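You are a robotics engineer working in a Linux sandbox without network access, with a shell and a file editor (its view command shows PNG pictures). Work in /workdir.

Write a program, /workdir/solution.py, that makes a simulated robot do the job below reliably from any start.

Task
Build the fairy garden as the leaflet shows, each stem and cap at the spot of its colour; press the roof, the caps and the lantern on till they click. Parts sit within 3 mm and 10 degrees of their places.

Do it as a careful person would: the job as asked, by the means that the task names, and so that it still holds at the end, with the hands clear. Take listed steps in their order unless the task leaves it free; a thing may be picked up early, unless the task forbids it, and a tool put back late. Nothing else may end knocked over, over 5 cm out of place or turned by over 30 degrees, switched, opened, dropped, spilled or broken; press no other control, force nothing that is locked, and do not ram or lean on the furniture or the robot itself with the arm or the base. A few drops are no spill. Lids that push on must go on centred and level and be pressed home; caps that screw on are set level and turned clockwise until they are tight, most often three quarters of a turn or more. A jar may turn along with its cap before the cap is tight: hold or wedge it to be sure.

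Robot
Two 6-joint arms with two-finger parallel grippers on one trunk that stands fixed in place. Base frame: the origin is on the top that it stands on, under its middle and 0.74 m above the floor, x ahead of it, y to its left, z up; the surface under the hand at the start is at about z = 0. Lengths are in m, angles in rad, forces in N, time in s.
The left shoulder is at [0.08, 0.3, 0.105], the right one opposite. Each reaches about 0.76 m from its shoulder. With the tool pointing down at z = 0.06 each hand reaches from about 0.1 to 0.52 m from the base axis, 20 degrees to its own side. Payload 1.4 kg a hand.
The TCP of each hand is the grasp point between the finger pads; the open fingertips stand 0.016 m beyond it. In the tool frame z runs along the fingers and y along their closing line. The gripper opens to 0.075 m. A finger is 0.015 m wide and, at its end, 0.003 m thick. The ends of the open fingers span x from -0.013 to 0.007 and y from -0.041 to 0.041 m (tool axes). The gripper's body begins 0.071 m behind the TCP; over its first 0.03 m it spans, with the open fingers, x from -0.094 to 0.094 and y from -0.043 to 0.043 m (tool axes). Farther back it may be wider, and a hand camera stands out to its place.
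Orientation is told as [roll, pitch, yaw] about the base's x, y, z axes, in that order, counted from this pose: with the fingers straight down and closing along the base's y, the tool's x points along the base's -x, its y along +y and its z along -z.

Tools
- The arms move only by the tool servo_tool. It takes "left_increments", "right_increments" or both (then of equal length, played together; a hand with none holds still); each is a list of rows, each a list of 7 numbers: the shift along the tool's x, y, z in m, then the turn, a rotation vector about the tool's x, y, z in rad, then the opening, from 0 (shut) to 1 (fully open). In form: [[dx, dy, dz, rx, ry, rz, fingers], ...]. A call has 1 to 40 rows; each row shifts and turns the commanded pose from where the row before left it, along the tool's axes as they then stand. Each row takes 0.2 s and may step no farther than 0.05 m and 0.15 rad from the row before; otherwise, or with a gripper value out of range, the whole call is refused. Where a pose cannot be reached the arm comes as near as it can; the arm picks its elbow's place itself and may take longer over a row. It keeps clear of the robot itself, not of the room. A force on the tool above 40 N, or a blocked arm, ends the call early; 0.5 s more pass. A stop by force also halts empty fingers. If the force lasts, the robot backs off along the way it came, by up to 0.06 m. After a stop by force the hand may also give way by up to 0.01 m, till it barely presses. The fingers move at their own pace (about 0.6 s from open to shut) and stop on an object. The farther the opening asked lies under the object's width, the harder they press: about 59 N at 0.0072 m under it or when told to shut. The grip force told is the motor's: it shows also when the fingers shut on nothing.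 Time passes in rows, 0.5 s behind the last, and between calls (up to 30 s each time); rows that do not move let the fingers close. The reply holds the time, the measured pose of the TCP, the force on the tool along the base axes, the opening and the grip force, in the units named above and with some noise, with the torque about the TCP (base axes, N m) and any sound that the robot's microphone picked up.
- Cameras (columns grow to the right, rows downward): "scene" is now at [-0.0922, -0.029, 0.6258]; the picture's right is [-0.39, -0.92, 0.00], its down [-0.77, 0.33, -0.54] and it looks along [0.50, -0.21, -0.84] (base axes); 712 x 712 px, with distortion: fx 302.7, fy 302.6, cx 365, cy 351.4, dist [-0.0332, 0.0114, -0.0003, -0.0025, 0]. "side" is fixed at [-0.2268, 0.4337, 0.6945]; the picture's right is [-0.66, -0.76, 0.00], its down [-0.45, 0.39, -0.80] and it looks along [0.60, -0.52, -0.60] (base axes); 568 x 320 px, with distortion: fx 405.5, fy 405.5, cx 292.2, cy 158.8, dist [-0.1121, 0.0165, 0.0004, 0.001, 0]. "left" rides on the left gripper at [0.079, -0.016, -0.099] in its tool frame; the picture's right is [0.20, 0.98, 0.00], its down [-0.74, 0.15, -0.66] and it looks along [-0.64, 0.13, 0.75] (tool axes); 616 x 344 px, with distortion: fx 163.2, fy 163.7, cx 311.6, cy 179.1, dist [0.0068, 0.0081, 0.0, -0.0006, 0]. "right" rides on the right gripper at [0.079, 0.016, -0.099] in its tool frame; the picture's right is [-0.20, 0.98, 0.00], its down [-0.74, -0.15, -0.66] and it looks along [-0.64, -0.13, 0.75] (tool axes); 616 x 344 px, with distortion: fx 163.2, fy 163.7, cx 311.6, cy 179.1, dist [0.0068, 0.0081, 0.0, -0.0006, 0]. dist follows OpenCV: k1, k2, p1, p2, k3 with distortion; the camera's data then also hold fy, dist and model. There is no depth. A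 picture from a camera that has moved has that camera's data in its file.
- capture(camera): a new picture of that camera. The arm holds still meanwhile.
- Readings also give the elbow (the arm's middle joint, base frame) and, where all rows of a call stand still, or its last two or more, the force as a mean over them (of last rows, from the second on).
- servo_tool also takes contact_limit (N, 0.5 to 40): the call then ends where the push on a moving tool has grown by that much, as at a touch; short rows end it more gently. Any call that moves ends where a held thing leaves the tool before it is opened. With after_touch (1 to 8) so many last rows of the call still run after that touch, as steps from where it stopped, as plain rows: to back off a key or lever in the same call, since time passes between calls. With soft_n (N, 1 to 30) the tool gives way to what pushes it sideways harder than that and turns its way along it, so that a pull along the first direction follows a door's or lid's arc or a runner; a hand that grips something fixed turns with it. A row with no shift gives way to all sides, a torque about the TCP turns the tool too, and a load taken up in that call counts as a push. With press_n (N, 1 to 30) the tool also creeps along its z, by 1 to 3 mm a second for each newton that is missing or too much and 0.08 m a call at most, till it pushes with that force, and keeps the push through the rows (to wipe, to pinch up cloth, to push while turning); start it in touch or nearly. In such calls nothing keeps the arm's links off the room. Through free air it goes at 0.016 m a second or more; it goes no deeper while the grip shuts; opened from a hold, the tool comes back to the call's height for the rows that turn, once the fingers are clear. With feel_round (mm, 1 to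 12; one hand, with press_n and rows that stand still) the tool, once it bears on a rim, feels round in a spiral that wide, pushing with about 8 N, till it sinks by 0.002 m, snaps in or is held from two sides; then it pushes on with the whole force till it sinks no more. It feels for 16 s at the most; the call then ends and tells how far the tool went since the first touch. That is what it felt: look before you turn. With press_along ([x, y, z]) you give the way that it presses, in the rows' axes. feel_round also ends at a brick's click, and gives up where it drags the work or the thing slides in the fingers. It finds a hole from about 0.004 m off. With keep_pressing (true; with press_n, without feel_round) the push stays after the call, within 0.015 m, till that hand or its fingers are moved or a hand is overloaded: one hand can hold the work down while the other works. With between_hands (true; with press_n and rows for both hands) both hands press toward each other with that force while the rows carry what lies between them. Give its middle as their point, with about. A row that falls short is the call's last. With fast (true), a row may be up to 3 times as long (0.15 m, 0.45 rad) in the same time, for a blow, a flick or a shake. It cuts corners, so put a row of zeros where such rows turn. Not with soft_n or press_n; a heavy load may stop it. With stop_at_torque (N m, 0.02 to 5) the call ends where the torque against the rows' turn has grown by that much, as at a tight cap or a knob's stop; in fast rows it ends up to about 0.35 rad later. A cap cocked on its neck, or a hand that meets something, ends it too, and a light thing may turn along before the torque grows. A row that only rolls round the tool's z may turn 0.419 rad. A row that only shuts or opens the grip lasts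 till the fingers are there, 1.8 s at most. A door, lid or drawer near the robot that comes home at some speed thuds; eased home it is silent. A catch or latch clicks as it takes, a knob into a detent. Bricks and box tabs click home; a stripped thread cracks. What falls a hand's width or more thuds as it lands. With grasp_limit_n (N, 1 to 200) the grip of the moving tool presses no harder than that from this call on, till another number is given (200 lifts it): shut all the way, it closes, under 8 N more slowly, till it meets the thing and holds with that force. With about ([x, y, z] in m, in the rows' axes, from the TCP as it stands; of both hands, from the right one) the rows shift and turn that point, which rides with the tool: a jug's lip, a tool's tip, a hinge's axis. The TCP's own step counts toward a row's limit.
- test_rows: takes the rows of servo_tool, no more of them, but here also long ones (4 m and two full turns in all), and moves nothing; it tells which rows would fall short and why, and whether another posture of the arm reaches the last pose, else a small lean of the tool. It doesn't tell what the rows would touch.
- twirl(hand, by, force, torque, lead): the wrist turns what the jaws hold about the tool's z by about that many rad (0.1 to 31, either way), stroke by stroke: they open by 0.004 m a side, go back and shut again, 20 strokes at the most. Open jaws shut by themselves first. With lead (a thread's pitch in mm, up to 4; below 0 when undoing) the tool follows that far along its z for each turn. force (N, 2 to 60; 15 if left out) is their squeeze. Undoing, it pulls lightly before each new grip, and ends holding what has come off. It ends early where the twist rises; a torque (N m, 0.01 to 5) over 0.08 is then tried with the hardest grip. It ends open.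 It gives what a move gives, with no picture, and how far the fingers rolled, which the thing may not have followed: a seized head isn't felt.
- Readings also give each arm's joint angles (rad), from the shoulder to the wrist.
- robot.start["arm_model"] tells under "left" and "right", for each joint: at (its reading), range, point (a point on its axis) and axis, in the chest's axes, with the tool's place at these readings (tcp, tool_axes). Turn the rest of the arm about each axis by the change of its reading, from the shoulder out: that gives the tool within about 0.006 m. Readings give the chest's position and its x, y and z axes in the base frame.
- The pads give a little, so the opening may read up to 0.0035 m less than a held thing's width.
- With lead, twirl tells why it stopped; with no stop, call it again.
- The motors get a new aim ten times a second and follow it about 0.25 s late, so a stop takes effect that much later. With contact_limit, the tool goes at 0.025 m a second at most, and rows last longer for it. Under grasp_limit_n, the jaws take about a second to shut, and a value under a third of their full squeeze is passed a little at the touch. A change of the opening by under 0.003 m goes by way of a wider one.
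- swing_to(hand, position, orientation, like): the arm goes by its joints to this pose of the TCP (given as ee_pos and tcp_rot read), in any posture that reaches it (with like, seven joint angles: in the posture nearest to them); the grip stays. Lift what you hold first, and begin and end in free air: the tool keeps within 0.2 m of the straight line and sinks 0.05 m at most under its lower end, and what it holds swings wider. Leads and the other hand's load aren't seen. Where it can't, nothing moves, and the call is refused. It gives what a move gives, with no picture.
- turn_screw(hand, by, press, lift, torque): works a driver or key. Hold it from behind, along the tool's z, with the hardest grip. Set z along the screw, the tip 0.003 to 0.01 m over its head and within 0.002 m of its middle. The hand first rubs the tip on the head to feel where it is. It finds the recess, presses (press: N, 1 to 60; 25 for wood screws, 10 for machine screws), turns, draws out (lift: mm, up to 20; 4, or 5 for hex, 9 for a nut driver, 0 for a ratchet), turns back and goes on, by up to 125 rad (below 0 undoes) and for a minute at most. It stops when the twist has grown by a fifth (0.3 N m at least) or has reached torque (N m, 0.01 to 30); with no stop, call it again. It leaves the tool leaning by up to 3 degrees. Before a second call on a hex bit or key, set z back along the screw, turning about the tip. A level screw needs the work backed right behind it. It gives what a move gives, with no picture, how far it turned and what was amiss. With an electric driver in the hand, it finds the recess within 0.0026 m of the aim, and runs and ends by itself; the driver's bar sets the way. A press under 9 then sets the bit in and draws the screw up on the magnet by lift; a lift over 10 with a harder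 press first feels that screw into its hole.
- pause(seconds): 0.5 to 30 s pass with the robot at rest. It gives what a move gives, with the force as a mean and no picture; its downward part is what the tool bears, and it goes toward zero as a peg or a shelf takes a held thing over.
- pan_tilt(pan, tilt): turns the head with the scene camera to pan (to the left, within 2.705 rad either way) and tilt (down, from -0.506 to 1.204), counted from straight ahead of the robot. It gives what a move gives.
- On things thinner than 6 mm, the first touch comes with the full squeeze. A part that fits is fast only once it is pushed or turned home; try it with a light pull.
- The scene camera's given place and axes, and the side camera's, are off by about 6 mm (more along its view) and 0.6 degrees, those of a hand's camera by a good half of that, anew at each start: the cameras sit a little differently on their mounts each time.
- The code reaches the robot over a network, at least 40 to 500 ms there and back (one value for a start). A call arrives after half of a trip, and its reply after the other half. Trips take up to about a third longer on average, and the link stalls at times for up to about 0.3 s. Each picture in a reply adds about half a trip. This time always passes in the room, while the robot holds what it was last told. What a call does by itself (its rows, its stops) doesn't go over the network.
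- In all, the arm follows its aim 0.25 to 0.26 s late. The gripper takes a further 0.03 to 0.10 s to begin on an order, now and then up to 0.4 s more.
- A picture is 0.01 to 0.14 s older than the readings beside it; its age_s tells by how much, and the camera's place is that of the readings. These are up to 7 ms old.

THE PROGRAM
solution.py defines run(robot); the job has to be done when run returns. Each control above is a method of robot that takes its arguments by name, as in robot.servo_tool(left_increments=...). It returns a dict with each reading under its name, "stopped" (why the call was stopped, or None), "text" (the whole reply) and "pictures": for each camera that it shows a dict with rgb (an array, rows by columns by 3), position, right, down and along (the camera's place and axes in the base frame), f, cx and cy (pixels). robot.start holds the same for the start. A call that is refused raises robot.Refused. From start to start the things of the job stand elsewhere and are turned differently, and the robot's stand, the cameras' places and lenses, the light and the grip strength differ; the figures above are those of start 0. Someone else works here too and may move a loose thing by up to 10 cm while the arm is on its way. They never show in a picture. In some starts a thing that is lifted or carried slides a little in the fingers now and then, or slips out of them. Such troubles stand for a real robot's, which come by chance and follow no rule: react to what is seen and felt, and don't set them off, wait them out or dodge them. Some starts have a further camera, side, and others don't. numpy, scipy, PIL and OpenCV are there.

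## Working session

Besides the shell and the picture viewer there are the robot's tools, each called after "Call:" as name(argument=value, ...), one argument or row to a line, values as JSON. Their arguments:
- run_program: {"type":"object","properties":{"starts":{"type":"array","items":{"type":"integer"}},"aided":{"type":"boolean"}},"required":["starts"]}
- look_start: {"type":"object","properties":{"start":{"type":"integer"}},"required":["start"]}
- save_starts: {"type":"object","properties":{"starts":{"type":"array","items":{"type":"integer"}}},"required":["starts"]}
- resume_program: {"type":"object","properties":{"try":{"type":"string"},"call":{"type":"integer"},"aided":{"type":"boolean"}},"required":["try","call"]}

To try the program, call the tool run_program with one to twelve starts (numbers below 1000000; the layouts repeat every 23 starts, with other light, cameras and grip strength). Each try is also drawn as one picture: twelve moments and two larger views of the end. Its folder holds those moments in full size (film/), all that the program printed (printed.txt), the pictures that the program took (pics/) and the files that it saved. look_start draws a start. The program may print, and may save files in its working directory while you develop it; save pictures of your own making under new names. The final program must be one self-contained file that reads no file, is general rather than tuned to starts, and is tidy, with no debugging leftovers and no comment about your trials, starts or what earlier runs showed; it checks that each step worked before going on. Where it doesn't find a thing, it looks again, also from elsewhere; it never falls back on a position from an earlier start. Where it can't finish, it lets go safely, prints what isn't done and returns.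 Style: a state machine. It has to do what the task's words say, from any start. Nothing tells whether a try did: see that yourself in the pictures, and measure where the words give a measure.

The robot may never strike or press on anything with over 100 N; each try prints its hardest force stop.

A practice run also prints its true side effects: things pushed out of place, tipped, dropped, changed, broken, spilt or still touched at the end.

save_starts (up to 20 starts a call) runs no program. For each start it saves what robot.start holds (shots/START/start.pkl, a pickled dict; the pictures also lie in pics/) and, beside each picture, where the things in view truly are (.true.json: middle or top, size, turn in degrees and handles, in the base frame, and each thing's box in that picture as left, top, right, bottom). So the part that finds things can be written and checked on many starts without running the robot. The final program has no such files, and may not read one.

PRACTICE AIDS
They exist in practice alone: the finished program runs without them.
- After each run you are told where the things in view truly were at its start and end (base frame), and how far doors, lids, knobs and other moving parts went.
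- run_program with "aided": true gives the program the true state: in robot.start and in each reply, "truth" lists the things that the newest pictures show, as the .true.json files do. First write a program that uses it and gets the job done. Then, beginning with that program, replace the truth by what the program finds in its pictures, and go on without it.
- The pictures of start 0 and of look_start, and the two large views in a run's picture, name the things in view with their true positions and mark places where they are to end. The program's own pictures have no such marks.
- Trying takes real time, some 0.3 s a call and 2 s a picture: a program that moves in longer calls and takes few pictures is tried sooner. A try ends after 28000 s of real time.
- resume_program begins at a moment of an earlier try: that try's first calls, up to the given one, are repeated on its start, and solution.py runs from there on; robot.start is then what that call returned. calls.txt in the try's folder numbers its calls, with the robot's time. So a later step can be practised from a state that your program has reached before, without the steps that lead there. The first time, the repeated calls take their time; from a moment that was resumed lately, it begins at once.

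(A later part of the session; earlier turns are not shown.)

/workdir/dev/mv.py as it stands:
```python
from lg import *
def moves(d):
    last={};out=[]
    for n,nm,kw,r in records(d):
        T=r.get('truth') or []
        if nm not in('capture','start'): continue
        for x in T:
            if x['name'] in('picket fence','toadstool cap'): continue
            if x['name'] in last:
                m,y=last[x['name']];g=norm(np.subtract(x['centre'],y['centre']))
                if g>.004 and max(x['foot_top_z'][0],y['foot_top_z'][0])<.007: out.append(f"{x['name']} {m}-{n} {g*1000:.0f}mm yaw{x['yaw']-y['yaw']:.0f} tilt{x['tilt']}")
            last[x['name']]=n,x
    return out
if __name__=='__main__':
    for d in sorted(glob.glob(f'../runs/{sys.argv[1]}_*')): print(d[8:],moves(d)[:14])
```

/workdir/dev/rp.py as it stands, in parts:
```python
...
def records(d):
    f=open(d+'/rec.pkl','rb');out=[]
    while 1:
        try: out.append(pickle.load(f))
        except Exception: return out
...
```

Call:
run_program(
  starts=[174,175,176,177,178,179,180,181,182,183,184,185],
  aided=true,
)

```text
start 174: the program ran to its end; ended at 1086 s after 675 calls; force stops 0; side effects: none; picture: runs/023_start174/film.png
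truly, at the start (base frame, m): garden base middle [0.319, -0.384, 0.015], turned -82.0 degrees; electric tea light middle [0.221, -0.179, 0.017], turned -106.0 degrees; lower storey middle [0.296, -0.154, 0.023], turned -81.0 degrees; upper storey middle [0.407, -0.177, 0.019], turned -84.0 degrees; chimney pot middle [0.361, -0.12, 0.01], turned -85.0 degrees; cottage door middle [0.092, -0.064, 0.025], turned -104.0 degrees; picket fence middle [0.131, -0.074, 0.021], turned -104.0 degrees; picket fence middle [0.17, -0.083, 0.021], turned -104.0 degrees; picket fence middle [0.209, -0.093, 0.021], turned -104.0 degrees; tall stem middle [0.458, -0.468, 0.03], turned -62.0 degrees; medium stem middle [0.37, -0.626, 0.023], turned -92.0 degrees; short stem middle [0.259, -0.644, 0.016], turned -91.0 degrees; lamp post middle [0.417, -0.598, 0.033], turned -76.0 degrees; tree stump middle [0.421, -0.698, 0.01], turned -102.0 degrees; little bridge middle [0.104, -0.589, 0.016], turned -70.0 degrees; cottage roof middle [0.517, -0.077, 0.032], turned -66.0 degrees
truly, at the end (base frame, m): garden base middle [0.319, -0.384, 0.015], turned -82.0 degrees; electric tea light middle [0.343, -0.305, 0.037], turned -144.0 degrees; lower storey middle [0.344, -0.304, 0.043], turned -82.0 degrees; upper storey middle [0.344, -0.304, 0.078], turned -79.0 degrees; chimney pot middle [0.344, -0.304, 0.156], turned -121.0 degrees; cottage door middle [0.309, -0.31, 0.033], turned -82.0 degrees; picket fence middle [0.254, -0.456, 0.029], turned 99.0 degrees; picket fence middle [0.231, -0.294, 0.029], turned 99.0 degrees; picket fence middle [0.239, -0.349, 0.029], turned 98.0 degrees; tall stem middle [0.382, -0.427, 0.05], turned -55.0 degrees; medium stem middle [0.386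, -0.487, 0.043], turned -86.0 degrees; short stem middle [0.328, -0.492, 0.036], turned -69.0 degrees; lamp post middle [0.272, -0.271, 0.053], turned -39.0 degrees; tree stump middle [0.276, -0.505, 0.03], turned -110.0 degrees; little bridge middle [0.289, -0.401, 0.029], turned -82.0 degrees; cottage roof middle [0.344, -0.304, 0.122], turned -86.0 degrees
the garden is built
cpu 30 calls 676

start 175: the program ran to its end; ended at 1006 s after 667 calls; force stops 0; side effects: none; picture: runs/023_start175/film.png
truly, at the start (base frame, m): garden base middle [0.342, -0.19, 0.015], turned -77.0 degrees; electric tea light middle [0.161, 0.025, 0.017], turned -126.0 degrees; lower storey middle [0.279, 0.032, 0.023], turned -104.0 degrees; upper storey middle [0.388, 0.017, 0.019], turned -106.0 degrees; chimney pot middle [0.467, 0.002, 0.01], turned -77.0 degrees; cottage door middle [0.224, 0.124, 0.025], turned -93.0 degrees; picket fence middle [0.264, 0.122, 0.021], turned -93.0 degrees; picket fence middle [0.304, 0.12, 0.021], turned -93.0 degrees; picket fence middle [0.344, 0.118, 0.021], turned -93.0 degrees; tall stem middle [0.348, -0.384, 0.03], turned -104.0 degrees; medium stem middle [0.393, -0.448, 0.023], turned -102.0 degrees; short stem middle [0.321, -0.506, 0.016], turned -83.0 degrees; lamp post middle [0.493, -0.377, 0.033], turned -111.0 degrees; tree stump middle [0.581, -0.474, 0.01], turned -123.0 degrees; cottage roof middle [0.425, 0.111, 0.032], turned -90.0 degrees; toadstool cap middle [0.272, -0.393, 0.012], turned -84.0 degrees
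truly, at the end (base frame, m): garden base middle [0.342, -0.19, 0.015], turned -77.0 degrees; electric tea light middle [0.36, -0.109, 0.037], turned -159.0 degrees; lower storey middle [0.361, -0.109, 0.043], turned -77.0 degrees; upper storey middle [0.361, -0.109, 0.078], turned -77.0 degrees; chimney pot middle [0.361, -0.109, 0.156], turned -66.0 degrees; cottage door middle [0.326, -0.116, 0.033], turned -77.0 degrees; picket fence middle [0.247, -0.107, 0.029], turned -77.0 degrees; picket fence middle [0.282, -0.267, 0.029], turned 103.0 degrees; picket fence middle [0.259, -0.161, 0.029], turned -77.0 degrees; tall stem middle [0.408, -0.229, 0.05], turned -77.0 degrees; medium stem middle [0.417, -0.288, 0.043], turned -75.0 degrees; short stem middle [0.359, -0.297, 0.036], turned -115.0 degrees; lamp post middle [0.286, -0.082, 0.053], turned -99.0 degrees; tree stump middle [0.308, -0.315, 0.03], turned -110.0 degrees; little bridge middle [0.313, -0.209, 0.029], turned -77.0 degrees; cottage roof middle [0.361, -0.109, 0.122], turned -107.0 degrees
the garden is built
cpu 30 calls 668

start 176: the program ran to its end; ended at 1146 s after 627 calls; force stops 0; side effects: none; picture: runs/023_start176/film.png
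truly, at the start (base frame, m): garden base middle [0.293, -0.286, 0.015], turned -91.0 degrees; electric tea light middle [0.102, -0.137, 0.017], turned -55.0 degrees; lower storey middle [0.277, -0.093, 0.023], turned -72.0 degrees; upper storey middle [0.37, -0.09, 0.019], turned -79.0 degrees; chimney pot middle [0.46, -0.207, 0.01], turned -78.0 degrees; cottage door middle [0.212, 0.001, 0.025], turned -75.0 degrees; picket fence middle [0.25, 0.011, 0.021], turned -75.0 degrees; picket fence middle [0.289, 0.022, 0.021], turned -75.0 degrees; picket fence middle [0.328, 0.032, 0.021], turned -75.0 degrees; tall stem middle [0.459, -0.441, 0.03], turned -105.0 degrees; medium stem middle [0.382, -0.561, 0.023], turned -86.0 degrees; short stem middle [0.445, -0.609, 0.016], turned -58.0 degrees; lamp post middle [0.384, -0.517, 0.033], turned -92.0 degrees; tree stump middle [0.547, -0.582, 0.01], turned -66.0 degrees; little bridge middle [0.149, -0.431, 0.016], turned -79.0 degrees; cottage roof middle [0.419, 0.025, 0.032], turned -91.0 degrees
truly, at the end (base frame, m): garden base middle [0.293, -0.286, 0.015], turned -91.0 degrees; electric tea light middle [0.33, -0.211, 0.037], turned -100.0 degrees; lower storey middle [0.33, -0.211, 0.043], turned -89.0 degrees; upper storey middle [0.33, -0.211, 0.078], turned -90.0 degrees; chimney pot middle [0.33, -0.211, 0.156], turned -125.0 degrees; cottage door middle [0.295, -0.211, 0.033], turned -91.0 degrees; picket fence middle [0.22, -0.182, 0.029], turned -91.0 degrees; picket fence middle [0.219, -0.239, 0.029], turned -91.0 degrees; picket fence middle [0.218, -0.346, 0.029], turned 89.0 degrees; tall stem middle [0.348, -0.339, 0.05], turned -91.0 degrees; medium stem middle [0.343, -0.398,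 0.043], turned -71.0 degrees; short stem middle [0.285, -0.394, 0.036], turned -47.0 degrees; lamp post middle [0.265, -0.168, 0.053], turned 41.0 degrees; tree stump middle [0.231, -0.399, 0.03], turned -112.0 degrees; little bridge middle [0.261, -0.298, 0.029], turned -91.0 degrees; cottage roof middle [0.33, -0.211, 0.122], turned -120.0 degrees
the garden is built
cpu 30 calls 628

start 177: the program ran to its end; ended at 1158 s after 691 calls; force stops 0; side effects: none; picture: runs/023_start177/film.png
truly, at the start (base frame, m): garden base middle [0.342, -0.291, 0.015], turned -98.0 degrees; electric tea light middle [0.182, -0.132, 0.017], turned -55.0 degrees; lower storey middle [0.285, -0.086, 0.023], turned -94.0 degrees; upper storey middle [0.399, -0.093, 0.019], turned -90.0 degrees; chimney pot middle [0.523, -0.09, 0.01], turned -69.0 degrees; cottage door middle [0.107, 0.025, 0.025], turned -89.0 degrees; picket fence middle [0.147, 0.026, 0.021], turned -89.0 degrees; picket fence middle [0.187, 0.026, 0.021], turned -89.0 degrees; picket fence middle [0.227, 0.027, 0.021], turned -89.0 degrees; tall stem middle [0.349, -0.473, 0.03], turned -87.0 degrees; medium stem middle [0.261, -0.533, 0.023], turned -70.0 degrees; short stem middle [0.319, -0.63, 0.016], turned -62.0 degrees; lamp post middle [0.385, -0.53, 0.033], turned -72.0 degrees; tree stump middle [0.454, -0.627, 0.01], turned -85.0 degrees; little bridge middle [0.164, -0.539, 0.016], turned -79.0 degrees; cottage roof middle [0.352, 0.007, 0.032], turned -89.0 degrees
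truly, at the end (base frame, m): garden base middle [0.342, -0.291, 0.015], turned -98.0 degrees; electric tea light middle [0.387, -0.221, 0.037], turned -106.0 degrees; lower storey middle [0.388, -0.222, 0.043], turned -98.0 degrees; upper storey middle [0.387, -0.222, 0.078], turned -98.0 degrees; chimney pot middle [0.388, -0.222, 0.156], turned -76.0 degrees; cottage door middle [0.353, -0.217, 0.033], turned -98.0 degrees; picket fence middle [0.282, -0.181, 0.029], turned 82.0 degrees; picket fence middle [0.275, -0.236, 0.029], turned -98.0 degrees; picket fence middle [0.26, -0.343, 0.029], turned -98.0 degrees; tall stem middle [0.391, -0.35, 0.05], turned -64.0 degrees; medium stem middle [0.378, -0.409, 0.043], turned -47.0 degrees; short stem middle [0.322, -0.397, 0.036], turned -39.0 degrees; lamp post middle [0.328, -0.17, 0.053], turned 57.0 degrees; tree stump middle [0.268, -0.396, 0.03], turned -47.0 degrees; little bridge middle [0.309, -0.299, 0.029], turned 82.0 degrees; cottage roof middle [0.387, -0.222, 0.122], turned -127.0 degrees
upper storey: not gripped
the garden is built
cpu 34 calls 692

start 178: the program ran to its end; ended at 1337 s after 748 calls; force stops 0; side effects: none; picture: runs/023_start178/film.png
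truly, at the start (base frame, m): garden base middle [0.305, -0.383, 0.015], turned -96.0 degrees; electric tea light middle [0.225, -0.154, 0.017], turned -125.0 degrees; lower storey middle [0.298, -0.18, 0.023], turned -77.0 degrees; upper storey middle [0.375, -0.164, 0.019], turned -88.0 degrees; chimney pot middle [0.449, -0.229, 0.01], turned -122.0 degrees; cottage door middle [0.226, -0.071, 0.025], turned -88.0 degrees; picket fence middle [0.266, -0.069, 0.021], turned -88.0 degrees; picket fence middle [0.306, -0.068, 0.021], turned -88.0 degrees; picket fence middle [0.346, -0.066, 0.021], turned -88.0 degrees; tall stem middle [0.249, -0.568, 0.03], turned -62.0 degrees; medium stem middle [0.466, -0.527, 0.023], turned -79.0 degrees; short stem middle [0.407, -0.686, 0.016], turned -82.0 degrees; lamp post middle [0.398, -0.616, 0.033], turned -101.0 degrees; tree stump middle [0.474, -0.724, 0.01], turned -63.0 degrees; little bridge middle [0.173, -0.587, 0.016], turned -71.0 degrees; cottage roof middle [0.479, -0.104, 0.032], turned -97.0 degrees
truly, at the end (base frame, m): garden base middle [0.305, -0.383, 0.015], turned -96.0 degrees; electric tea light middle [0.349, -0.313, 0.037], turned -159.0 degrees; lower storey middle [0.35, -0.313, 0.043], turned -94.0 degrees; upper storey middle [0.35, -0.313, 0.078], turned -96.0 degrees; chimney pot middle [0.35, -0.313, 0.156], turned -112.0 degrees; cottage door middle [0.315, -0.309, 0.033], turned -96.0 degrees; picket fence middle [0.242, -0.274, 0.029], turned -96.0 degrees; picket fence middle [0.236, -0.329, 0.029], turned -96.0 degrees; picket fence middle [0.225, -0.437, 0.029], turned 83.0 degrees; tall stem middle [0.355, -0.441, 0.05], turned -22.0 degrees; medium stem middle [0.345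, -0.5, 0.043], turned -87.0 degrees; short stem middle [0.287, -0.49, 0.036], turned -71.0 degrees; lamp post middle [0.288, -0.263, 0.053], turned -80.0 degrees; tree stump middle [0.233, -0.49, 0.03], turned -94.0 degrees; little bridge middle [0.272, -0.392, 0.029], turned -97.0 degrees; cottage roof middle [0.35, -0.313, 0.122], turned -135.0 degrees
blue cap: stopped in row 2 (right hand): the held thing left the tool; the commanded pose is now the measured one
the garden is built
cpu 39 calls 749

start 179: the program ran to its end; ended at 1088 s after 652 calls; force stops 0; side effects: none; picture: runs/023_start179/film.png
truly, at the start (base frame, m): garden base middle [0.331, -0.382, 0.015], turned -85.0 degrees; electric tea light middle [0.182, -0.181, 0.017], turned -125.0 degrees; lower storey middle [0.298, -0.187, 0.023], turned -89.0 degrees; upper storey middle [0.375, -0.141, 0.019], turned -88.0 degrees; chimney pot middle [0.458, -0.235, 0.01], turned -80.0 degrees; cottage door middle [0.17, -0.097, 0.025], turned -92.0 degrees; picket fence middle [0.21, -0.099, 0.021], turned -92.0 degrees; picket fence middle [0.25, -0.1, 0.021], turned -92.0 degrees; picket fence middle [0.29, -0.101, 0.021], turned -92.0 degrees; tall stem middle [0.378, -0.575, 0.03], turned -61.0 degrees; medium stem middle [0.35, -0.661, 0.023], turned -66.0 degrees; short stem middle [0.345, -0.709, 0.016], turned -100.0 degrees; lamp post middle [0.426, -0.562, 0.033], turned -104.0 degrees; tree stump middle [0.525, -0.734, 0.01], turned -110.0 degrees; little bridge middle [0.185, -0.639, 0.016], turned -90.0 degrees; cottage roof middle [0.533, -0.083, 0.032], turned -80.0 degrees
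truly, at the end (base frame, m): garden base middle [0.331, -0.382, 0.015], turned -85.0 degrees; electric tea light middle [0.359, -0.304, 0.037], turned 121.0 degrees; lower storey middle [0.36, -0.304, 0.043], turned -85.0 degrees; upper storey middle [0.359, -0.304, 0.078], turned -86.0 degrees; chimney pot middle [0.359, -0.304, 0.156], turned -74.0 degrees; cottage door middle [0.323, -0.308, 0.032], turned -85.0 degrees; picket fence middle [0.252, -0.343, 0.029], turned 95.0 degrees; picket fence middle [0.247, -0.287, 0.029], turned -85.0 degrees; picket fence middle [0.262, -0.45, 0.029], turned 95.0 degrees; tall stem middle [0.391, -0.429, 0.05], turned -41.0 degrees; medium stem middle [0.392, -0.489, 0.043], turned -47.0 degrees; short stem middle [0.334, -0.49, 0.036], turned -80.0 degrees; lamp post middle [0.29, -0.267, 0.053], turned -97.0 degrees; tree stump middle [0.281, -0.501, 0.03], turned -104.0 degrees; little bridge middle [0.299, -0.396, 0.029], turned 96.0 degrees; cottage roof middle [0.359, -0.304, 0.122], turned -104.0 degrees
tea light: the fingers don't get round it
the garden is built
cpu 35 calls 653

start 180: the program ran to its end; ended at 1059 s after 673 calls; force stops 0; side effects: none; picture: runs/023_start180/film.png
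truly, at the start (base frame, m): garden base middle [0.331, -0.288, 0.015], turned -106.0 degrees; electric tea light middle [0.086, -0.152, 0.017], turned -90.0 degrees; lower storey middle [0.291, -0.085, 0.023], turned -90.0 degrees; upper storey middle [0.369, -0.084, 0.019], turned -91.0 degrees; chimney pot middle [0.492, -0.094, 0.01], turned -90.0 degrees; cottage door middle [0.224, -0.003, 0.025], turned -85.0 degrees; picket fence middle [0.264, 0.001, 0.021], turned -85.0 degrees; picket fence middle [0.303, 0.004, 0.021], turned -85.0 degrees; picket fence middle [0.343, 0.007, 0.021], turned -85.0 degrees; tall stem middle [0.391, -0.481, 0.03], turned -102.0 degrees; medium stem middle [0.392, -0.527, 0.023], turned -62.0 degrees; short stem middle [0.25, -0.484, 0.016], turned -129.0 degrees; lamp post middle [0.466, -0.485, 0.033], turned -67.0 degrees; tree stump middle [0.518, -0.607, 0.01], turned -93.0 degrees; little bridge middle [0.156, -0.477, 0.016], turned -72.0 degrees; cottage roof middle [0.432, 0.003, 0.032], turned -89.0 degrees
truly, at the end (base frame, m): garden base middle [0.331, -0.288, 0.015], turned -106.0 degrees; electric tea light middle [0.387, -0.226, 0.037], turned -135.0 degrees; lower storey middle [0.387, -0.226, 0.043], turned -105.0 degrees; upper storey middle [0.386, -0.226, 0.078], turned -104.0 degrees; chimney pot middle [0.386, -0.226, 0.156], turned -106.0 degrees; cottage door middle [0.353, -0.216, 0.033], turned -107.0 degrees; picket fence middle [0.288, -0.169, 0.029], turned -106.0 degrees; picket fence middle [0.272, -0.222, 0.029], turned -106.0 degrees; picket fence middle [0.242, -0.327, 0.029], turned -106.0 degrees; tall stem middle [0.369, -0.354, 0.05], turned -87.0 degrees; medium stem middle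 [0.349, -0.41, 0.043], turned -49.0 degrees; short stem middle [0.294, -0.389, 0.036], turned -114.0 degrees; lamp post middle [0.335, -0.166, 0.053], turned -55.0 degrees; tree stump middle [0.241, -0.38, 0.03], turned -112.0 degrees; little bridge middle [0.296, -0.291, 0.029], turned -107.0 degrees; cottage roof middle [0.386, -0.226, 0.122], turned -105.0 degrees
the garden is built
cpu 28 calls 674

start 181: the program ran to its end; ended at 1199 s after 667 calls; force stops 0; side effects: none; picture: runs/023_start181/film.png
truly, at the start (base frame, m): garden base middle [0.325, -0.294, 0.015], turned -92.0 degrees; electric tea light middle [0.124, -0.099, 0.017], turned -82.0 degrees; lower storey middle [0.296, -0.109, 0.023], turned -90.0 degrees; upper storey middle [0.399, -0.082, 0.019], turned -77.0 degrees; chimney pot middle [0.48, -0.194, 0.01], turned -120.0 degrees; cottage door middle [0.201, 0.005, 0.025], turned -82.0 degrees; picket fence middle [0.241, 0.011, 0.021], turned -82.0 degrees; picket fence middle [0.28, 0.017, 0.021], turned -82.0 degrees; picket fence middle [0.32, 0.022, 0.021], turned -82.0 degrees; tall stem middle [0.363, -0.48, 0.03], turned -109.0 degrees; medium stem middle [0.364, -0.567, 0.023], turned -84.0 degrees; short stem middle [0.413, -0.616, 0.016], turned -118.0 degrees; lamp post middle [0.412, -0.497, 0.033], turned -109.0 degrees; tree stump middle [0.526, -0.502, 0.01], turned -70.0 degrees; little bridge middle [0.205, -0.517, 0.016], turned -82.0 degrees; cottage roof middle [0.41, 0.01, 0.032], turned -90.0 degrees
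truly, at the end (base frame, m): garden base middle [0.325, -0.294, 0.015], turned -92.0 degrees; electric tea light middle [0.362, -0.221, 0.037], turned -142.0 degrees; lower storey middle [0.364, -0.22, 0.043], turned -93.0 degrees; upper storey middle [0.364, -0.22, 0.078], turned -91.0 degrees; chimney pot middle [0.364, -0.22, 0.156], turned -167.0 degrees; cottage door middle [0.328, -0.22, 0.033], turned -91.0 degrees; picket fence middle [0.253, -0.19, 0.029], turned -92.0 degrees; picket fence middle [0.252, -0.246, 0.029], turned -92.0 degrees; picket fence middle [0.248, -0.354, 0.029], turned 88.0 degrees; tall stem middle [0.379, -0.348, 0.05], turned -80.0 degrees; medium stem middle [0.373, -0.408, 0.043], turned -54.0 degrees; short stem middle [0.315, -0.402, 0.036], turned -104.0 degrees; lamp post middle [0.298, -0.175, 0.053], turned 27.0 degrees; tree stump middle [0.261, -0.406, 0.03], turned -87.0 degrees; little bridge middle [0.292, -0.305, 0.029], turned -92.0 degrees; cottage roof middle [0.364, -0.22, 0.122], turned -121.0 degrees
lower storey: not gripped
the garden is built
cpu 34 calls 668

start 182: the program ran to its end; ended at 1124 s after 664 calls; force stops 0; side effects: none; picture: runs/023_start182/film.png
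truly, at the start (base frame, m): garden base middle [0.339, -0.179, 0.015], turned -83.0 degrees; electric tea light middle [0.188, -0.031, 0.017], turned -119.0 degrees; lower storey middle [0.291, 0.039, 0.023], turned -80.0 degrees; upper storey middle [0.407, 0.034, 0.019], turned -96.0 degrees; chimney pot middle [0.477, -0.085, 0.01], turned -94.0 degrees; cottage door middle [0.162, 0.128, 0.025], turned -87.0 degrees; picket fence middle [0.202, 0.13, 0.021], turned -87.0 degrees; picket fence middle [0.242, 0.132, 0.021], turned -87.0 degrees; picket fence middle [0.282, 0.134, 0.021], turned -87.0 degrees; tall stem middle [0.374, -0.385, 0.03], turned -95.0 degrees; medium stem middle [0.352, -0.467, 0.023], turned -91.0 degrees; short stem middle [0.401, -0.552, 0.016], turned -116.0 degrees; lamp post middle [0.421, -0.363, 0.033], turned -114.0 degrees; tree stump middle [0.458, -0.516, 0.01], turned -61.0 degrees; little bridge middle [0.214, -0.463, 0.016], turned -86.0 degrees; cottage roof middle [0.504, 0.121, 0.032], turned -109.0 degrees
truly, at the end (base frame, m): garden base middle [0.339, -0.179, 0.015], turned -83.0 degrees; electric tea light middle [0.366, -0.099, 0.037], turned -154.0 degrees; lower storey middle [0.366, -0.1, 0.043], turned -82.0 degrees; upper storey middle [0.365, -0.1, 0.078], turned -82.0 degrees; chimney pot middle [0.365, -0.1, 0.156], turned -118.0 degrees; cottage door middle [0.332, -0.105, 0.033], turned -82.0 degrees; picket fence middle [0.26, -0.143, 0.029], turned -83.0 degrees; picket fence middle [0.274, -0.25, 0.029], turned -83.0 degrees; picket fence middle [0.253, -0.088, 0.029], turned -83.0 degrees; tall stem middle [0.401, -0.224, 0.05], turned -56.0 degrees; medium stem middle [0.405, -0.283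, 0.043], turned -66.0 degrees; short stem middle [0.347, -0.287, 0.036], turned -19.0 degrees; lamp post middle [0.295, -0.066, 0.053], turned 60.0 degrees; tree stump middle [0.295, -0.3, 0.03], turned -36.0 degrees; little bridge middle [0.309, -0.195, 0.029], turned 97.0 degrees; cottage roof middle [0.365, -0.1, 0.122], turned -117.0 degrees
roof: the garden base is out of sight
the garden is built
cpu 29 calls 665

start 183: the program ran to its end; ended at 988 s after 665 calls; force stops 0; side effects: none; picture: runs/023_start183/film.png
truly, at the start (base frame, m): garden base middle [0.271, -0.294, 0.015], turned -96.0 degrees; electric tea light middle [0.123, -0.134, 0.017], turned -98.0 degrees; lower storey middle [0.301, -0.078, 0.023], turned -81.0 degrees; upper storey middle [0.39, -0.09, 0.019], turned -82.0 degrees; chimney pot middle [0.433, -0.173, 0.01], turned -73.0 degrees; cottage door middle [0.226, 0.008, 0.025], turned -80.0 degrees; picket fence middle [0.265, 0.015, 0.021], turned -80.0 degrees; picket fence middle [0.305, 0.022, 0.021], turned -80.0 degrees; picket fence middle [0.344, 0.029, 0.021], turned -80.0 degrees; tall stem middle [0.372, -0.496, 0.03], turned -111.0 degrees; medium stem middle [0.384, -0.57, 0.023], turned -73.0 degrees; short stem middle [0.508, -0.557, 0.016], turned -83.0 degrees; lamp post middle [0.429, -0.455, 0.033], turned -59.0 degrees; tree stump middle [0.563, -0.532, 0.01], turned -100.0 degrees; little bridge middle [0.157, -0.563, 0.016], turned -110.0 degrees; cottage roof middle [0.493, 0.02, 0.032], turned -105.0 degrees
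truly, at the end (base frame, m): garden base middle [0.271, -0.294, 0.015], turned -96.0 degrees; electric tea light middle [0.314, -0.223, 0.037], turned -134.0 degrees; lower storey middle [0.314, -0.223, 0.043], turned -98.0 degrees; upper storey middle [0.314, -0.223, 0.078], turned -94.0 degrees; chimney pot middle [0.314, -0.223, 0.156], turned -52.0 degrees; cottage door middle [0.28, -0.219, 0.033], turned -96.0 degrees; picket fence middle [0.208, -0.185, 0.029], turned -96.0 degrees; picket fence middle [0.202, -0.241, 0.029], turned -96.0 degrees; picket fence middle [0.19, -0.347, 0.029], turned 83.0 degrees; tall stem middle [0.321, -0.352, 0.05], turned -99.0 degrees; medium stem middle [0.31, -0.411, 0.043], turned -52.0 degrees; short stem middle [0.253, -0.4, 0.036], turned -90.0 degrees; lamp post middle [0.253, -0.173, 0.053], turned 113.0 degrees; tree stump middle [0.199, -0.401, 0.03], turned -151.0 degrees; little bridge middle [0.237, -0.303, 0.029], turned 84.0 degrees; cottage roof middle [0.314, -0.223, 0.122], turned -127.0 degrees
the garden is built
cpu 28 calls 666

start 184: the program ran to its end; ended at 955 s after 624 calls; force stops 0; side effects: none; picture: runs/023_start184/film.png
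truly, at the start (base frame, m): garden base middle [0.327, -0.189, 0.015], turned -78.0 degrees; electric tea light middle [0.139, -0.073, 0.017], turned -102.0 degrees; lower storey middle [0.286, 0.013, 0.023], turned -90.0 degrees; upper storey middle [0.38, 0.015, 0.019], turned -90.0 degrees; chimney pot middle [0.44, 0.014, 0.01], turned -62.0 degrees; cottage door middle [0.213, 0.12, 0.025], turned -99.0 degrees; picket fence middle [0.253, 0.113, 0.021], turned -99.0 degrees; picket fence middle [0.292, 0.107, 0.021], turned -99.0 degrees; picket fence middle [0.332, 0.101, 0.021], turned -99.0 degrees; tall stem middle [0.38, -0.407, 0.03], turned -107.0 degrees; medium stem middle [0.406, -0.474, 0.023], turned -66.0 degrees; short stem middle [0.419, -0.525, 0.016], turned -106.0 degrees; lamp post middle [0.428, -0.388, 0.033], turned -85.0 degrees; tree stump middle [0.489, -0.52, 0.01], turned -89.0 degrees; little bridge middle [0.151, -0.373, 0.016], turned -98.0 degrees; cottage roof middle [0.462, 0.111, 0.032], turned -76.0 degrees
truly, at the end (base frame, m): garden base middle [0.327, -0.189, 0.015], turned -78.0 degrees; electric tea light middle [0.346, -0.109, 0.037], turned -135.0 degrees; lower storey middle [0.347, -0.109, 0.043], turned -76.0 degrees; upper storey middle [0.346, -0.109, 0.078], turned -76.0 degrees; chimney pot middle [0.346, -0.109, 0.156], turned -48.0 degrees; cottage door middle [0.313, -0.116, 0.033], turned -79.0 degrees; picket fence middle [0.267, -0.265, 0.029], turned 102.0 degrees; picket fence middle [0.245, -0.16, 0.029], turned -78.0 degrees; picket fence middle [0.233, -0.105, 0.029], turned -78.0 degrees; tall stem middle [0.392, -0.229, 0.05], turned -80.0 degrees; medium stem middle [0.401, -0.288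, 0.043], turned -40.0 degrees; short stem middle [0.343, -0.296, 0.036], turned -77.0 degrees; lamp post middle [0.273, -0.08, 0.053], turned 47.0 degrees; tree stump middle [0.291, -0.313, 0.03], turned -77.0 degrees; little bridge middle [0.298, -0.208, 0.029], turned -78.0 degrees; cottage roof middle [0.346, -0.109, 0.122], turned -94.0 degrees
the garden is built
cpu 30 calls 625

start 185: the program ran to its end; ended at 1174 s after 728 calls; force stops 0; side effects: none; picture: runs/023_start185/film.png
truly, at the start (base frame, m): garden base middle [0.259, -0.284, 0.015], turned -91.0 degrees; electric tea light middle [0.182, -0.09, 0.017], turned -99.0 degrees; lower storey middle [0.28, -0.095, 0.023], turned -92.0 degrees; upper storey middle [0.361, -0.091, 0.019], turned -115.0 degrees; chimney pot middle [0.45, -0.098, 0.01], turned -93.0 degrees; cottage door middle [0.232, -0.001, 0.025], turned -81.0 degrees; picket fence middle [0.272, 0.005, 0.021], turned -81.0 degrees; picket fence middle [0.311, 0.011, 0.021], turned -81.0 degrees; picket fence middle [0.351, 0.017, 0.021], turned -81.0 degrees; tall stem middle [0.37, -0.489, 0.03], turned -127.0 degrees; medium stem middle [0.403, -0.535, 0.023], turned -95.0 degrees; short stem middle [0.362, -0.637, 0.016], turned -128.0 degrees; lamp post middle [0.423, -0.384, 0.033], turned -59.0 degrees; tree stump middle [0.497, -0.555, 0.01], turned -98.0 degrees; little bridge middle [0.109, -0.478, 0.016], turned -95.0 degrees; cottage roof middle [0.431, 0.023, 0.032], turned -96.0 degrees
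truly, at the end (base frame, m): garden base middle [0.259, -0.284, 0.015], turned -91.0 degrees; electric tea light middle [0.296, -0.21, 0.037], turned -131.0 degrees; lower storey middle [0.297, -0.21, 0.043], turned -88.0 degrees; upper storey middle [0.297, -0.21, 0.078], turned -89.0 degrees; chimney pot middle [0.298, -0.21, 0.156], turned -95.0 degrees; cottage door middle [0.262, -0.209, 0.033], turned -92.0 degrees; picket fence middle [0.186, -0.235, 0.029], turned -91.0 degrees; picket fence middle [0.187, -0.179, 0.029], turned -91.0 degrees; picket fence middle [0.183, -0.343, 0.029], turned 89.0 degrees; tall stem middle [0.314, -0.337, 0.05], turned -99.0 degrees; medium stem middle [0.308, -0.397, 0.043], turned -84.0 degrees; short stem middle [0.25, -0.391, 0.036], turned -85.0 degrees; lamp post middle [0.232, -0.165, 0.053], turned 61.0 degrees; tree stump middle [0.196, -0.396, 0.03], turned -131.0 degrees; little bridge middle [0.227, -0.295, 0.029], turned -92.0 degrees; cottage roof middle [0.297, -0.21, 0.122], turned -125.0 degrees
the garden is built
cpu 28 calls 729
```

View /workdir/runs/023_start178/film.png

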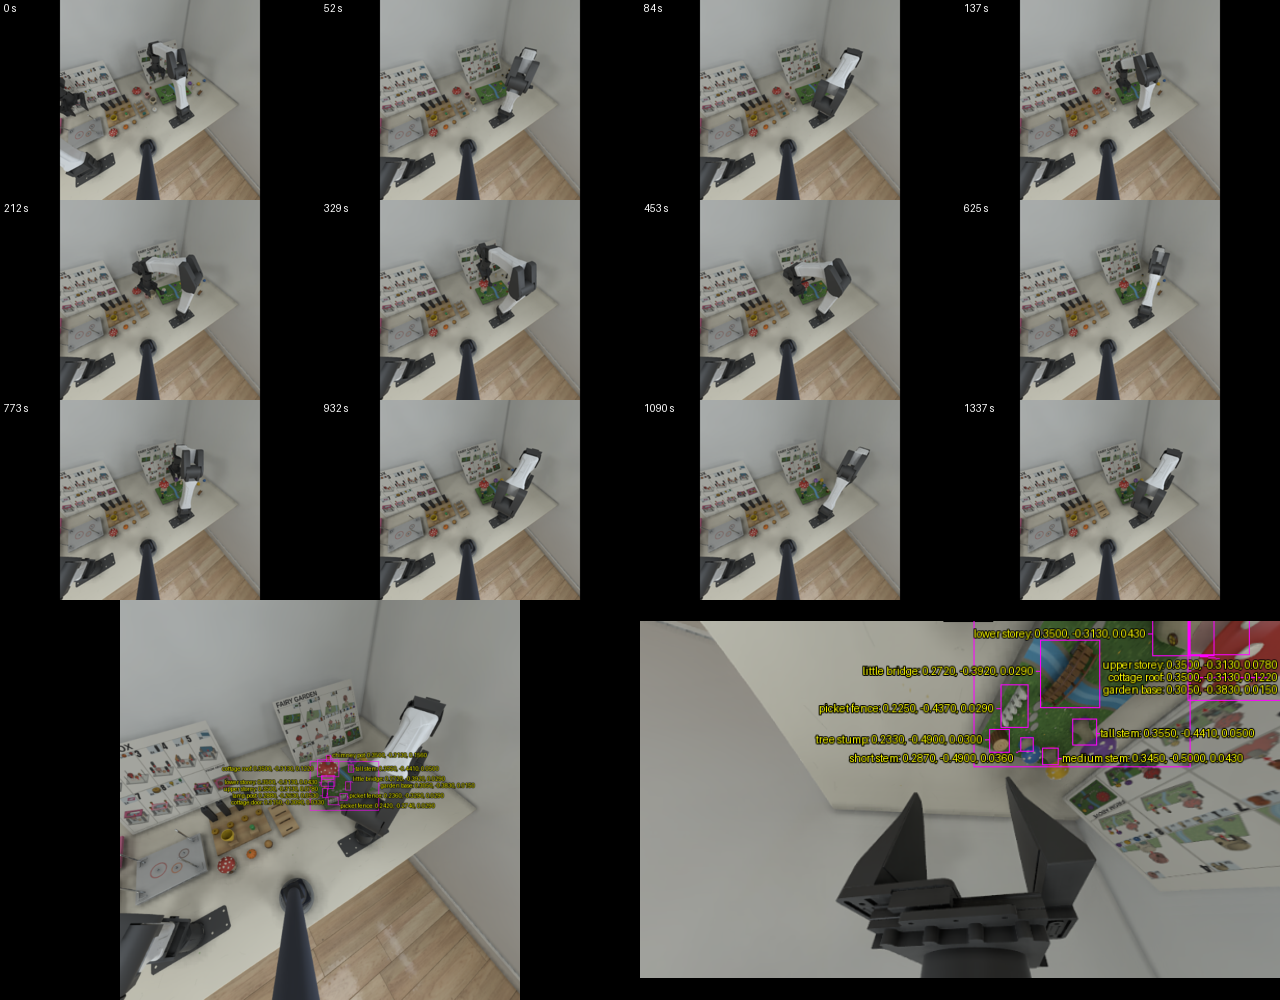

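```bash
cd /workdir/dev && export OMP_NUM_THREADS=1 OPENBLAS_NUM_THREADS=1 && cat > sn.py <<'EOF'
from lg import *
for d in sorted(glob.glob(f'../runs/{sys.argv[1]}_*')):
    snaps=0;other=[];lean=[]
    for n,nm,kw,r in records(d):
        h=r.get('heard')
        if h and 'snap' in str(h): snaps+=1
        elif h: other.append((n,h))
        if 'leant' in r.get('text',''): lean.append(n)
    print(d[8:],'snaps',snaps,other,'leant',lean)
EOF
python3 sn.py 023; python3 mv.py 023; python3 lg.py 177 upper; python3 lg.py 178 blue; python3 lg.py 179 tea; python3 lg.py 181 lower; python3 lg.py 182 roof; cat ../src/36_kit.py ../src/38_parts.py
```

```text
023_start174 snaps 5 [] leant []
023_start175 snaps 5 [] leant []
023_start176 snaps 5 [] leant []
023_start177 snaps 5 [] leant []
023_start178 snaps 5 [] leant []
023_start179 snaps 5 [] leant []
023_start180 snaps 5 [] leant []
023_start181 snaps 5 [] leant []
023_start182 snaps 5 [] leant []
023_start183 snaps 5 [] leant []
023_start184 snaps 5 [] leant []
023_start185 snaps 5 [] leant []
023_start174 []
023_start175 []
023_start176 []
023_start177 ['upper storey 170-178 90mm yaw-5 tilt0']
023_start178 ['tree stump 497-504 22mm yaw-5 tilt0', 'tree stump 533-543 6mm yaw-4 tilt6', 'tree stump 543-553 200mm yaw-36 tilt0']
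023_start179 ['lower storey 85-87 53mm yaw0 tilt0', 'little bridge 519-529 534mm yaw5 tilt0']
023_start180 ['medium stem 297-306 4mm yaw-1 tilt0']
023_start181 ['lower storey 108-119 83mm yaw-3 tilt0']
023_start182 []
023_start183 []
023_start184 []
023_start185 []
023_start177 
167 upper storey r s-6 p-0.15 t135 r9/9 G o0.0(0.4 0.6 -0.4|-0.3 0.3 -0.0) !173 grasp not gripped
175 upper storey r s-8 p-0.15 t90 r9/9 [rev upper storey q-6.69 10mm]
185 upper storey r s-9 p-0.30 t90 r9/9 G o47.2(0.4 0.7 -0.9|-0.0 0.1 -0.5) M195 q1.13(1.5 0.3 0.0|0.0 0.0 0.5) M198 q1.16(-0.6 0.2 0.3|0.1 0.0 0.2) L198 q1.15(-0.7 0.2 0.3|0.0 0.8 0.0) M204 q1.12(0.0 -0.0 0.0|0.0 0.0 0.0) 6.5<-0.5,-0.2> F5/0.5 F10/-0.1 M213 q1.10(-0.5 0.1 0.3|-0.0 0.0 -0.0) S(0.2 -1.0 1.6)c0.8 V q1.13(0.2 1.0 -0.0|-0.3 0.0 -0.8)
023_start178 
486 blue cap r s-12 p-0.75 t15 r5/9 G o27.2(-0.8 1.7 -1.2|0.2 0.1 -0.1) M493 q1.07(1.8 -0.1 -1.6|-0.0 0.0 0.0) M497 q1.13(2.7 -0.3 -0.6|0.0 0.0 0.0) L497 q1.15(3.8 -0.3 -1.1|0.0 1.4 0.0) !498 carry stopped in row 2 (ri
551 blue cap r s-20 p-0.75 t-0 r5/9 G o28.8(-0.7 -0.1 1.6|-0.5 -0.6 -0.1) M564 q1.11(2.3 -0.0 -2.3|-0.0 0.0 0.0) M567 q1.14(2.8 -0.1 -0.7|0.0 0.0 0.0) L567 q1.16(3.8 -0.2 -1.1|0.0 1.6 0.0) M573 q1.12(0.0 -0.0 0.0|-0.0 0.0 0.0) 5.8<-0.4,-0.1> F7/0.0 F12/-2.6 F18/-7.0C V q1.00(-0.9 0.4 0.0|-0.0 -0.0 0.0)
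023_start179 
85 tea light r s-6 p0.00 t120 r9/9 !98 grasp the fingers don't ge
99 tea light r s-6 p0.00 t180 r9/9 [rev lower storey q-0.65 13mm]
109 tea light r s-6 p0.00 t-150 r9/9 G o32.5(-0.6 -0.5 -0.3|-0.6 0.0 -0.6) M118 q0.97(3.3 -0.3 -1.5|0.0 0.0 -0.0) M122 q1.08(-2.3 0.2 2.0|0.0 0.0 0.0) L122 q1.09(-3.8 0.6 4.4|0.0 5.6 -0.0) M127 q1.08(-0.2 0.0 -0.0|-0.0 0.0 0.0) 5.9<-0.3,-0.0> F5/-0.4 M136 q1.01(0.2 -0.0 -0.2|-0.0 -0.0 0.0) S(-0.0 0.1 -0.2)c1.0 V q1.10(0.0 0.1 0.0|-0.1 0.2 0.0)
023_start181 
105 lower storey r s-6 p0.00 t135 r9/8 G o0.0(-0.9 0.1 -1.5|-0.1 -0.2 0.1) !114 grasp not gripped
117 lower storey r s-7 p0.00 t45 r9/8 [rev lower storey q-1.52 12mm]
127 lower storey r s-6 p0.00 t75 r9/9 G o53.3(-1.4 -0.3 0.3|0.5 0.1 -0.3) M135 q1.21(0.4 -0.1 0.2|0.2 -0.0 -0.9) M138 q1.24(-1.1 0.2 1.8|0.1 0.0 1.2) L138 q1.21(-1.8 0.3 2.6|0.0 1.2 0.0) M144 q1.25(-0.1 0.0 -0.1|0.0 0.0 0.0) 4.2<-0.3,0.1> 4.8<-0.3,0.1> F5/1.5 F10/1.0 M155 q1.25(0.2 -0.0 -0.6|0.0 0.0 0.1) S(-0.3 -1.2 1.9)c0.6 V q1.16(0.2 -0.1 -0.0|-0.1 0.2 -0.9)
023_start182 
186 roof r s-11 p-0.75 t135 r9/9 G o17.8(1.2 -0.8 1.0|-0.7 -0.2 -0.1) M199 q1.04(2.5 0.2 -2.5|-0.1 0.0 -0.0) M202 q1.08(-0.2 0.0 -0.2|-0.1 0.0 -0.0) L202 q1.08(-0.1 0.0 -0.3|-0.1 0.1 -0.0) M208 q1.09(0.0 0.0 0.0|-0.0 0.0 -0.0) 4.0<0.1,-0.9> 4.3<0.1,-0.9>t(0.5 0.0 -3.6)c0.4 F7/-2.7C !222 verify the garden base is o

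# ---------------------------------------------------------------- the kit

BORE = [(0, 0, None), (3.6, 0, "hole")]


def painted(paint, *profile):
    return [(radius, height, paint) for radius, height in profile]


def peg(foot, length=7):
    return painted("brass", (3, foot + length - 1), (2, foot + length), (0, foot + length))


def windows(radius, height, *degrees):
    profile = [(6, 0, None), (6, 0.8, "frame"), (4.7, 0.8, "frame"), (0, 0.8, "pane")]
    return [face for angle in degrees for face in boss(profile, radius, height, angle)]


def door_shape():
    across, up = circle(20)[10::-1].T * 11.9
    return Shape(slab(across, 0, 27 + up, -2.3, 2.3, "teal"), boss([(1.9, 0, None), (0, 0.6, "brass")], 2.3, 21, 0))


def tea_light_shape():
    return Shape(lathe(painted("white", (0, 0), (16, 0), (17, 1), (17, 15), (16, 16), (2, 16))
                       + painted("flame", (3.7, 22.5), (2, 29), (0, 33))))


def lower_storey_shape():
    wall = lathe(painted("cream", (22.1, 0), (25.5, 0), (27.8, 8), (27.6, 20), (27.3, 28), (25.8, 46), (22.1, 46))
                 + painted("cream inside", (22.1, 28), (22.1, 20), (22.1, 0)), 32)
    middles = np.array([corners.mean(0) for corners, _ in wall])
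    doorway = (middles[:, 1] < 0) & (np.hypot(middles[:, 0], np.maximum(middles[:, 2] - 17, 0)) < 9.5)
    return Shape([face for face, gap in zip(wall, doorway) if not gap], windows(26.8, 28, -70, 70))


def upper_storey_shape():
    return Shape(lathe(painted("pink", (17, 0), (20, 0), (21.4, 1.4)) + painted("pink collar", (21.4, 7))
                       + painted("pink", (25.7, 7), (23.8, 22), (23.3, 37), (17, 37))
                       + painted("pink inside", (17, 0)), 32), windows(23.4, 24, 0, 120, 240))


def roof_shape():
    return Shape(lathe(painted("cream", (0, 0), (16.4, 0), (16.4, 8.2))
                       + painted("red", (42.2, 8.2), (42, 12), (40.1, 18), (36.1, 24), (30.3, 30), (20, 36.3), (9.2, 39.5))
                       + painted("stone", (9.2, 56), (3, 56)) + peg(56, 8), 32))


def chimney_pot_shape():
    return Shape(lathe(BORE + painted("clay", (8.3, 0), (8.3, 3), (7.4, 4), (7, 15), (8.3, 16), (8.3, 20), (5.5, 20))
                       + painted("clay inside", (5.5, 12), (0, 12)), 16))


def stem_shape(top, colour):
    return Shape(lathe(BORE + painted("cream", (9.3, 0), (11, 4), (7.3, 14), (7.2, top - 5.6))
                       + painted(colour, (7.2, top - 2.2)) + painted("cream", (6.8, top), (3, top)) + peg(top), 16))


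def lamp_post_shape():
    return Shape(lathe(BORE + painted("iron", (11.3, 0), (11.3, 2.7), (6.9, 9.5), (5.5, 16), (5.3, 54), (6.7, 56),
                                      (6.7, 58), (3, 58)) + peg(58), 16))


def cap_shape(radius, colour):
    dome = circle(20)[:6] * (radius, 0.75 * radius) + (0, 8)
    return Shape(lathe(BORE + painted(colour, (radius - 1, 0), (radius, 1), *dome)))


def lantern_shape():
    body = lathe(BORE + painted("iron", (9.8, 0), (9.8, 3), (9.4, 3)) + painted("pane", (9.4, 16))
                 + painted("iron", (11.2, 16), (11.2, 18), (1.3, 26.4), (0, 26.4)), 6)
    bar = slab([8.8, 10.2], 3, 16, -0.5, 0.5, "iron")
    return Shape(body + [(apply(flat(0, 0, np.radians(angle)), corners), paint)
                         for angle in range(30, 360, 60) for corners, paint in bar])


def stump_shape():
    return Shape(lathe(BORE + painted("bark", (14.9, 0), (13.2, 6.5), (12.7, 20), (11.9, 20)) + painted("sawn", (0, 20))))


def bridge_shape():
    def arch(x):
        return 19.9 - 7.8 * (x / 28) ** 2

    x = np.linspace(-27.8, 27.8, 11)
    deck = slab(x, arch(x) - 1.8, arch(x), -10, 10, "wood")
    feet = slab([-28, -18], 0, 11, -10, 10, "stone") + slab([18, 28], 0, 11, -10, 10, "stone")
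    rails = []
    for y in (-9.1, 9.1):
        rails += slab(x, arch(x) + 9.2, arch(x) + 10.8, y - 0.8, y + 0.8, "rail")
        for post in range(-26, 27, 13):
            rails += slab([post - 0.8, post + 0.8], arch(post), arch(post) + 9.2, y - 0.8, y + 0.8, "rail")
    return Shape(deck + feet, rails)


def fence_shape():
    faces = []
    for x in np.arange(-2, 3) * 9.45:
        faces += slab([x - 2.8, x, x + 2.8], 0, [28.3, 31.2, 28.3], -2.3, 2.3, "white")
    for x in np.arange(-2, 2) * 9.45:
        faces += slab([x + 2.8, x + 6.65], 0, 8, -2.3, 2.3, "white") + slab([x + 2.8, x + 6.65], 19, 22, -1, 1, "white")
    return Shape(faces)


def rack_shape():
    block = slab(np.linspace(-73, 73, 13), 0, 13, -34, 34, "rack")
    slots = [face for x, half in ((-60, 12.6), (-20, 22.6), (20, 22.6), (60, 22.6))
             for face in slab([x - 3, x + 3], 13, 13.1, -half, half, "slot")]
    return Shape(*([(apply(flat(0, 0, np.pi / 2), corners), paint) for corners, paint in faces] for faces in (block, slots)))

# ---------------------------------------------------------------- the parts and their places

ALL_ROUND = range(0, 360, 15)
SLOT_DEPTH = 7
RACK_HALF, RACK_FLOOR, RACK_TOP = (0.034, 0.073), 0.005, 0.013
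RACK_SLOTS = [shift(0, y, RACK_FLOOR) for y in (-0.06, -0.02, 0.02, 0.06)]
RACK = rack_shape()

# The share of a picture's contrast that a part's plain shape explains, where it is not about 0.62.
USUAL_FITS = {"lamp post": 0.8, "stump": 0.78, "upper storey": 0.75, "tea light": 0.72, "bridge": 0.7, "lantern": 0.68,
              "short stem": 0.52, "door": 0.5, "fence": 0.5}


class Part:
    """One part of the kit, and what is known of it.

    place: x, y and height over the lawn of its underside, once it is seated.
    lead: how far above that it first meets its peg, ring or slot.
    grips: the turns (degrees) in which the fingers may close on it, its width there, and the fingertips' height.
    period: the turn (degrees) after which it looks the same; 0 if it is round.
    after: the part that has to be seated first.
    """

    def __init__(self, name, shape, paints, place, lead, grips, period=0, after=None, clicks=False, racked=False):
        self.name, self.shape, self.paints, self.grips = name, shape, paints, grips
        self.goal = shift(place[0] * MM, place[1] * MM, (LAWN + place[2]) * MM)
        self.lead, self.period, self.after, self.clicks, self.racked = lead * MM, period, after, clicks, racked
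        self.rolls = np.array([flat(0, 0, np.radians(turn)) for turn in range(0, 360, period or 15)])
        corners = shape.corners.reshape(-1, 3)
        self.cloud = corners[np.unique((corners / 0.005).round(), axis=0, return_index=True)[1]]
        self.height, self.radius = corners[:, 2].max(), norm(corners[:, :2]).max()
        self.flat_sided = racked or period == 180
        self.usual_fit = USUAL_FITS.get(name, 0.62)
        self.play = 0.0006 if self.flat_sided or place[:2] == COTTAGE and self.radius > 0.01 else 0.001
        self.middle = UP * np.average(shape.centres[:, 2], weights=shape.areas)
        self.rests, self.leans = self.balance()
        self.pose = self.last_place = self.seat = None
        self.failures, self.decoys, self.moves, self.sureness = [], [], 0, 0.0

    def tipped(self, angle):
        """Its pose on the table when it is tipped about its x axis."""
        T = pose(rot([angle, 0, 0])) @ shift(*-self.middle)
        return shift(z=-apply(T, self.shape.corners)[..., 2].min()) @ T

    def balance(self):
        """The angles by which it can be tipped and stay so, and for each some angles from which it falls back to that."""
        angles = np.radians(np.arange(120 if self.racked else 181))
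        heights = np.array([apply(self.tipped(angle), self.middle)[2] for angle in angles])
        rests = np.flatnonzero((heights == ndimage.minimum_filter1d(heights, 41, mode="mirror")) | (angles == 0))
        leans = [(angles[a], lean) for a, b in zip(rests, rests[1:]) for lean in np.linspace(0, 0.75, 4) * angles[heights[a:b].argmax()]]
        return np.union1d(angles[rests], -angles[rests] * (self.name == "door")), leans

    def resting(self, angle):
        """Its pose on the table when it rests tipped by about that angle."""
        return self.tipped(self.rests[abs(self.rests - angle).argmin()])

    def flipped(self):
        """Its pose if it is the other way up, or lies the other way round."""
        ground = apply(self.pose, self.shape.corners)[..., 2].min()
        return levelled(self.pose @ shift(*self.middle), ground) @ flat(0, 0, np.pi) @ self.resting(np.pi - tipping(self.pose))

    def stands(self):
        return tilt_of(self.pose) < 0.1

    def lose(self):
        if self.pose is not None:
            self.last_place = self.pose[:3, 3] * [1, 1, 0]
        self.pose, self.seat, self.sureness = None, None, 0.0

    def doubt(self):
        """Gives up a pose that has led to nothing, and trusts it less if it is found again."""
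        self.decoys.append(self.pose)
        self.lose()

    def trust(self, T):
        """How much a find at T counts: less where it has fallen over, has left the rack, or was sought in vain."""
        doubts = sum(norm(T[:3, 3] - each[:3, 3]) < 0.02 and abs(T[2, 2] - each[2, 2]) < 0.5 for each in self.decoys)
        if self.racked and abs(T[2, 3] - RACK_FLOOR) > MM:
            doubts += 1 + T[2, 2]
        return (1 - 0.08 * tilt_of(T)) * 0.8 ** doubts

    def solids(self, T):
        if self.flat_sided:
            return [Solid(T, *self.shape.corners.max((0, 1))[:2], 0, self.height)]
        heights, radii = self.shape.corners[..., 2], norm(self.shape.corners[..., :2])
        slim = radii[heights > 0.6 * self.height].max()
        return [Solid(T, 0, 0, self.radius, heights[radii > slim + MM].max(initial=0) + 0.004), Solid(T, 0, 0, slim, self.height)]


def kit():
    """The parts of each step of the leaflet."""
    def round_grip(width, tips):
        return [(ALL_ROUND, width, tips)]

    door = Part("door", door_shape(), ["teal"], (*DOOR_SLOT, -SLOT_DEPTH), SLOT_DEPTH,
                [((90, 270), 23.8, 13), ((0, 180), 4.6, 25)], period=360, racked=True)
    light = Part("tea light", tea_light_shape(), ["white", "flame"], (*COTTAGE, 0), 6, round_grip(34, 7.5))
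    lower = Part("lower storey", lower_storey_shape(), ["cream", "cream inside"], (*COTTAGE, 0), 6,
                 round_grip(55, 18), period=360, after=light)
    upper = Part("upper storey", upper_storey_shape(), ["pink", "pink inside"], (*COTTAGE, 39), 7,
                 round_grip(48, 17), period=360, after=lower)
    roof = Part("roof", roof_shape(), ["red"], (*COTTAGE, 70), 7, round_grip(18.4, 42) + round_grip(32.8, -5),
                after=upper, clicks=True)
    pot = Part("chimney pot", chimney_pot_shape(), ["clay", "clay inside"], (*COTTAGE, 126), 8, round_grip(16.6, 4), after=roof)
    post = Part("lamp post", lamp_post_shape(), ["iron"], (*SPOTS["black"], 0), 10, round_grip(13, 30))
    stems, tops = [], [Part("lantern", lantern_shape(), ["iron", "pane"], (*SPOTS["black"], 58), 7,
                            [(range(0, 360, 60), 19.4, 4)], period=60, after=post, clicks=True)]
    for size, top, colour, radius in (("tall", 52, "purple", 20), ("medium", 38, "yellow", 17.5), ("short", 24, "blue", 15)):
        stems.append(Part(size + " stem", stem_shape(top, colour), ["cream", "brass"], (*SPOTS[colour], 0), 10, round_grip(15, top / 2)))
        tops.append(Part(colour + " cap", cap_shape(radius, colour), [colour], (*SPOTS[colour], top), 7,
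                         round_grip(2 * radius, 1.5), after=stems[-1], clicks=True))
    stump = Part("stump", stump_shape(), ["bark", "sawn"], (*SPOTS["brown"], 0), 10, round_grip(26.5, 6))
    bridge = Part("bridge", bridge_shape(), ["wood", "rail"], (*np.mean(BRIDGE_SLOTS, 0), -SLOT_DEPTH), SLOT_DEPTH,
                  [((0, 180), 20, 12), ((90, 270), 56, 3)], period=180)
    fences = [Part("fence", fence_shape(), ["white"], (*slot, -SLOT_DEPTH), SLOT_DEPTH,
                   [((0, 180), 4.6, 15), ((90, 270), 43.4, 13)], period=180, racked=True) for slot in FENCE_SLOTS]
    return [[door, light], [lower], [upper], [roof], [pot], [post, *stems], tops, [stump, bridge], fences]
```

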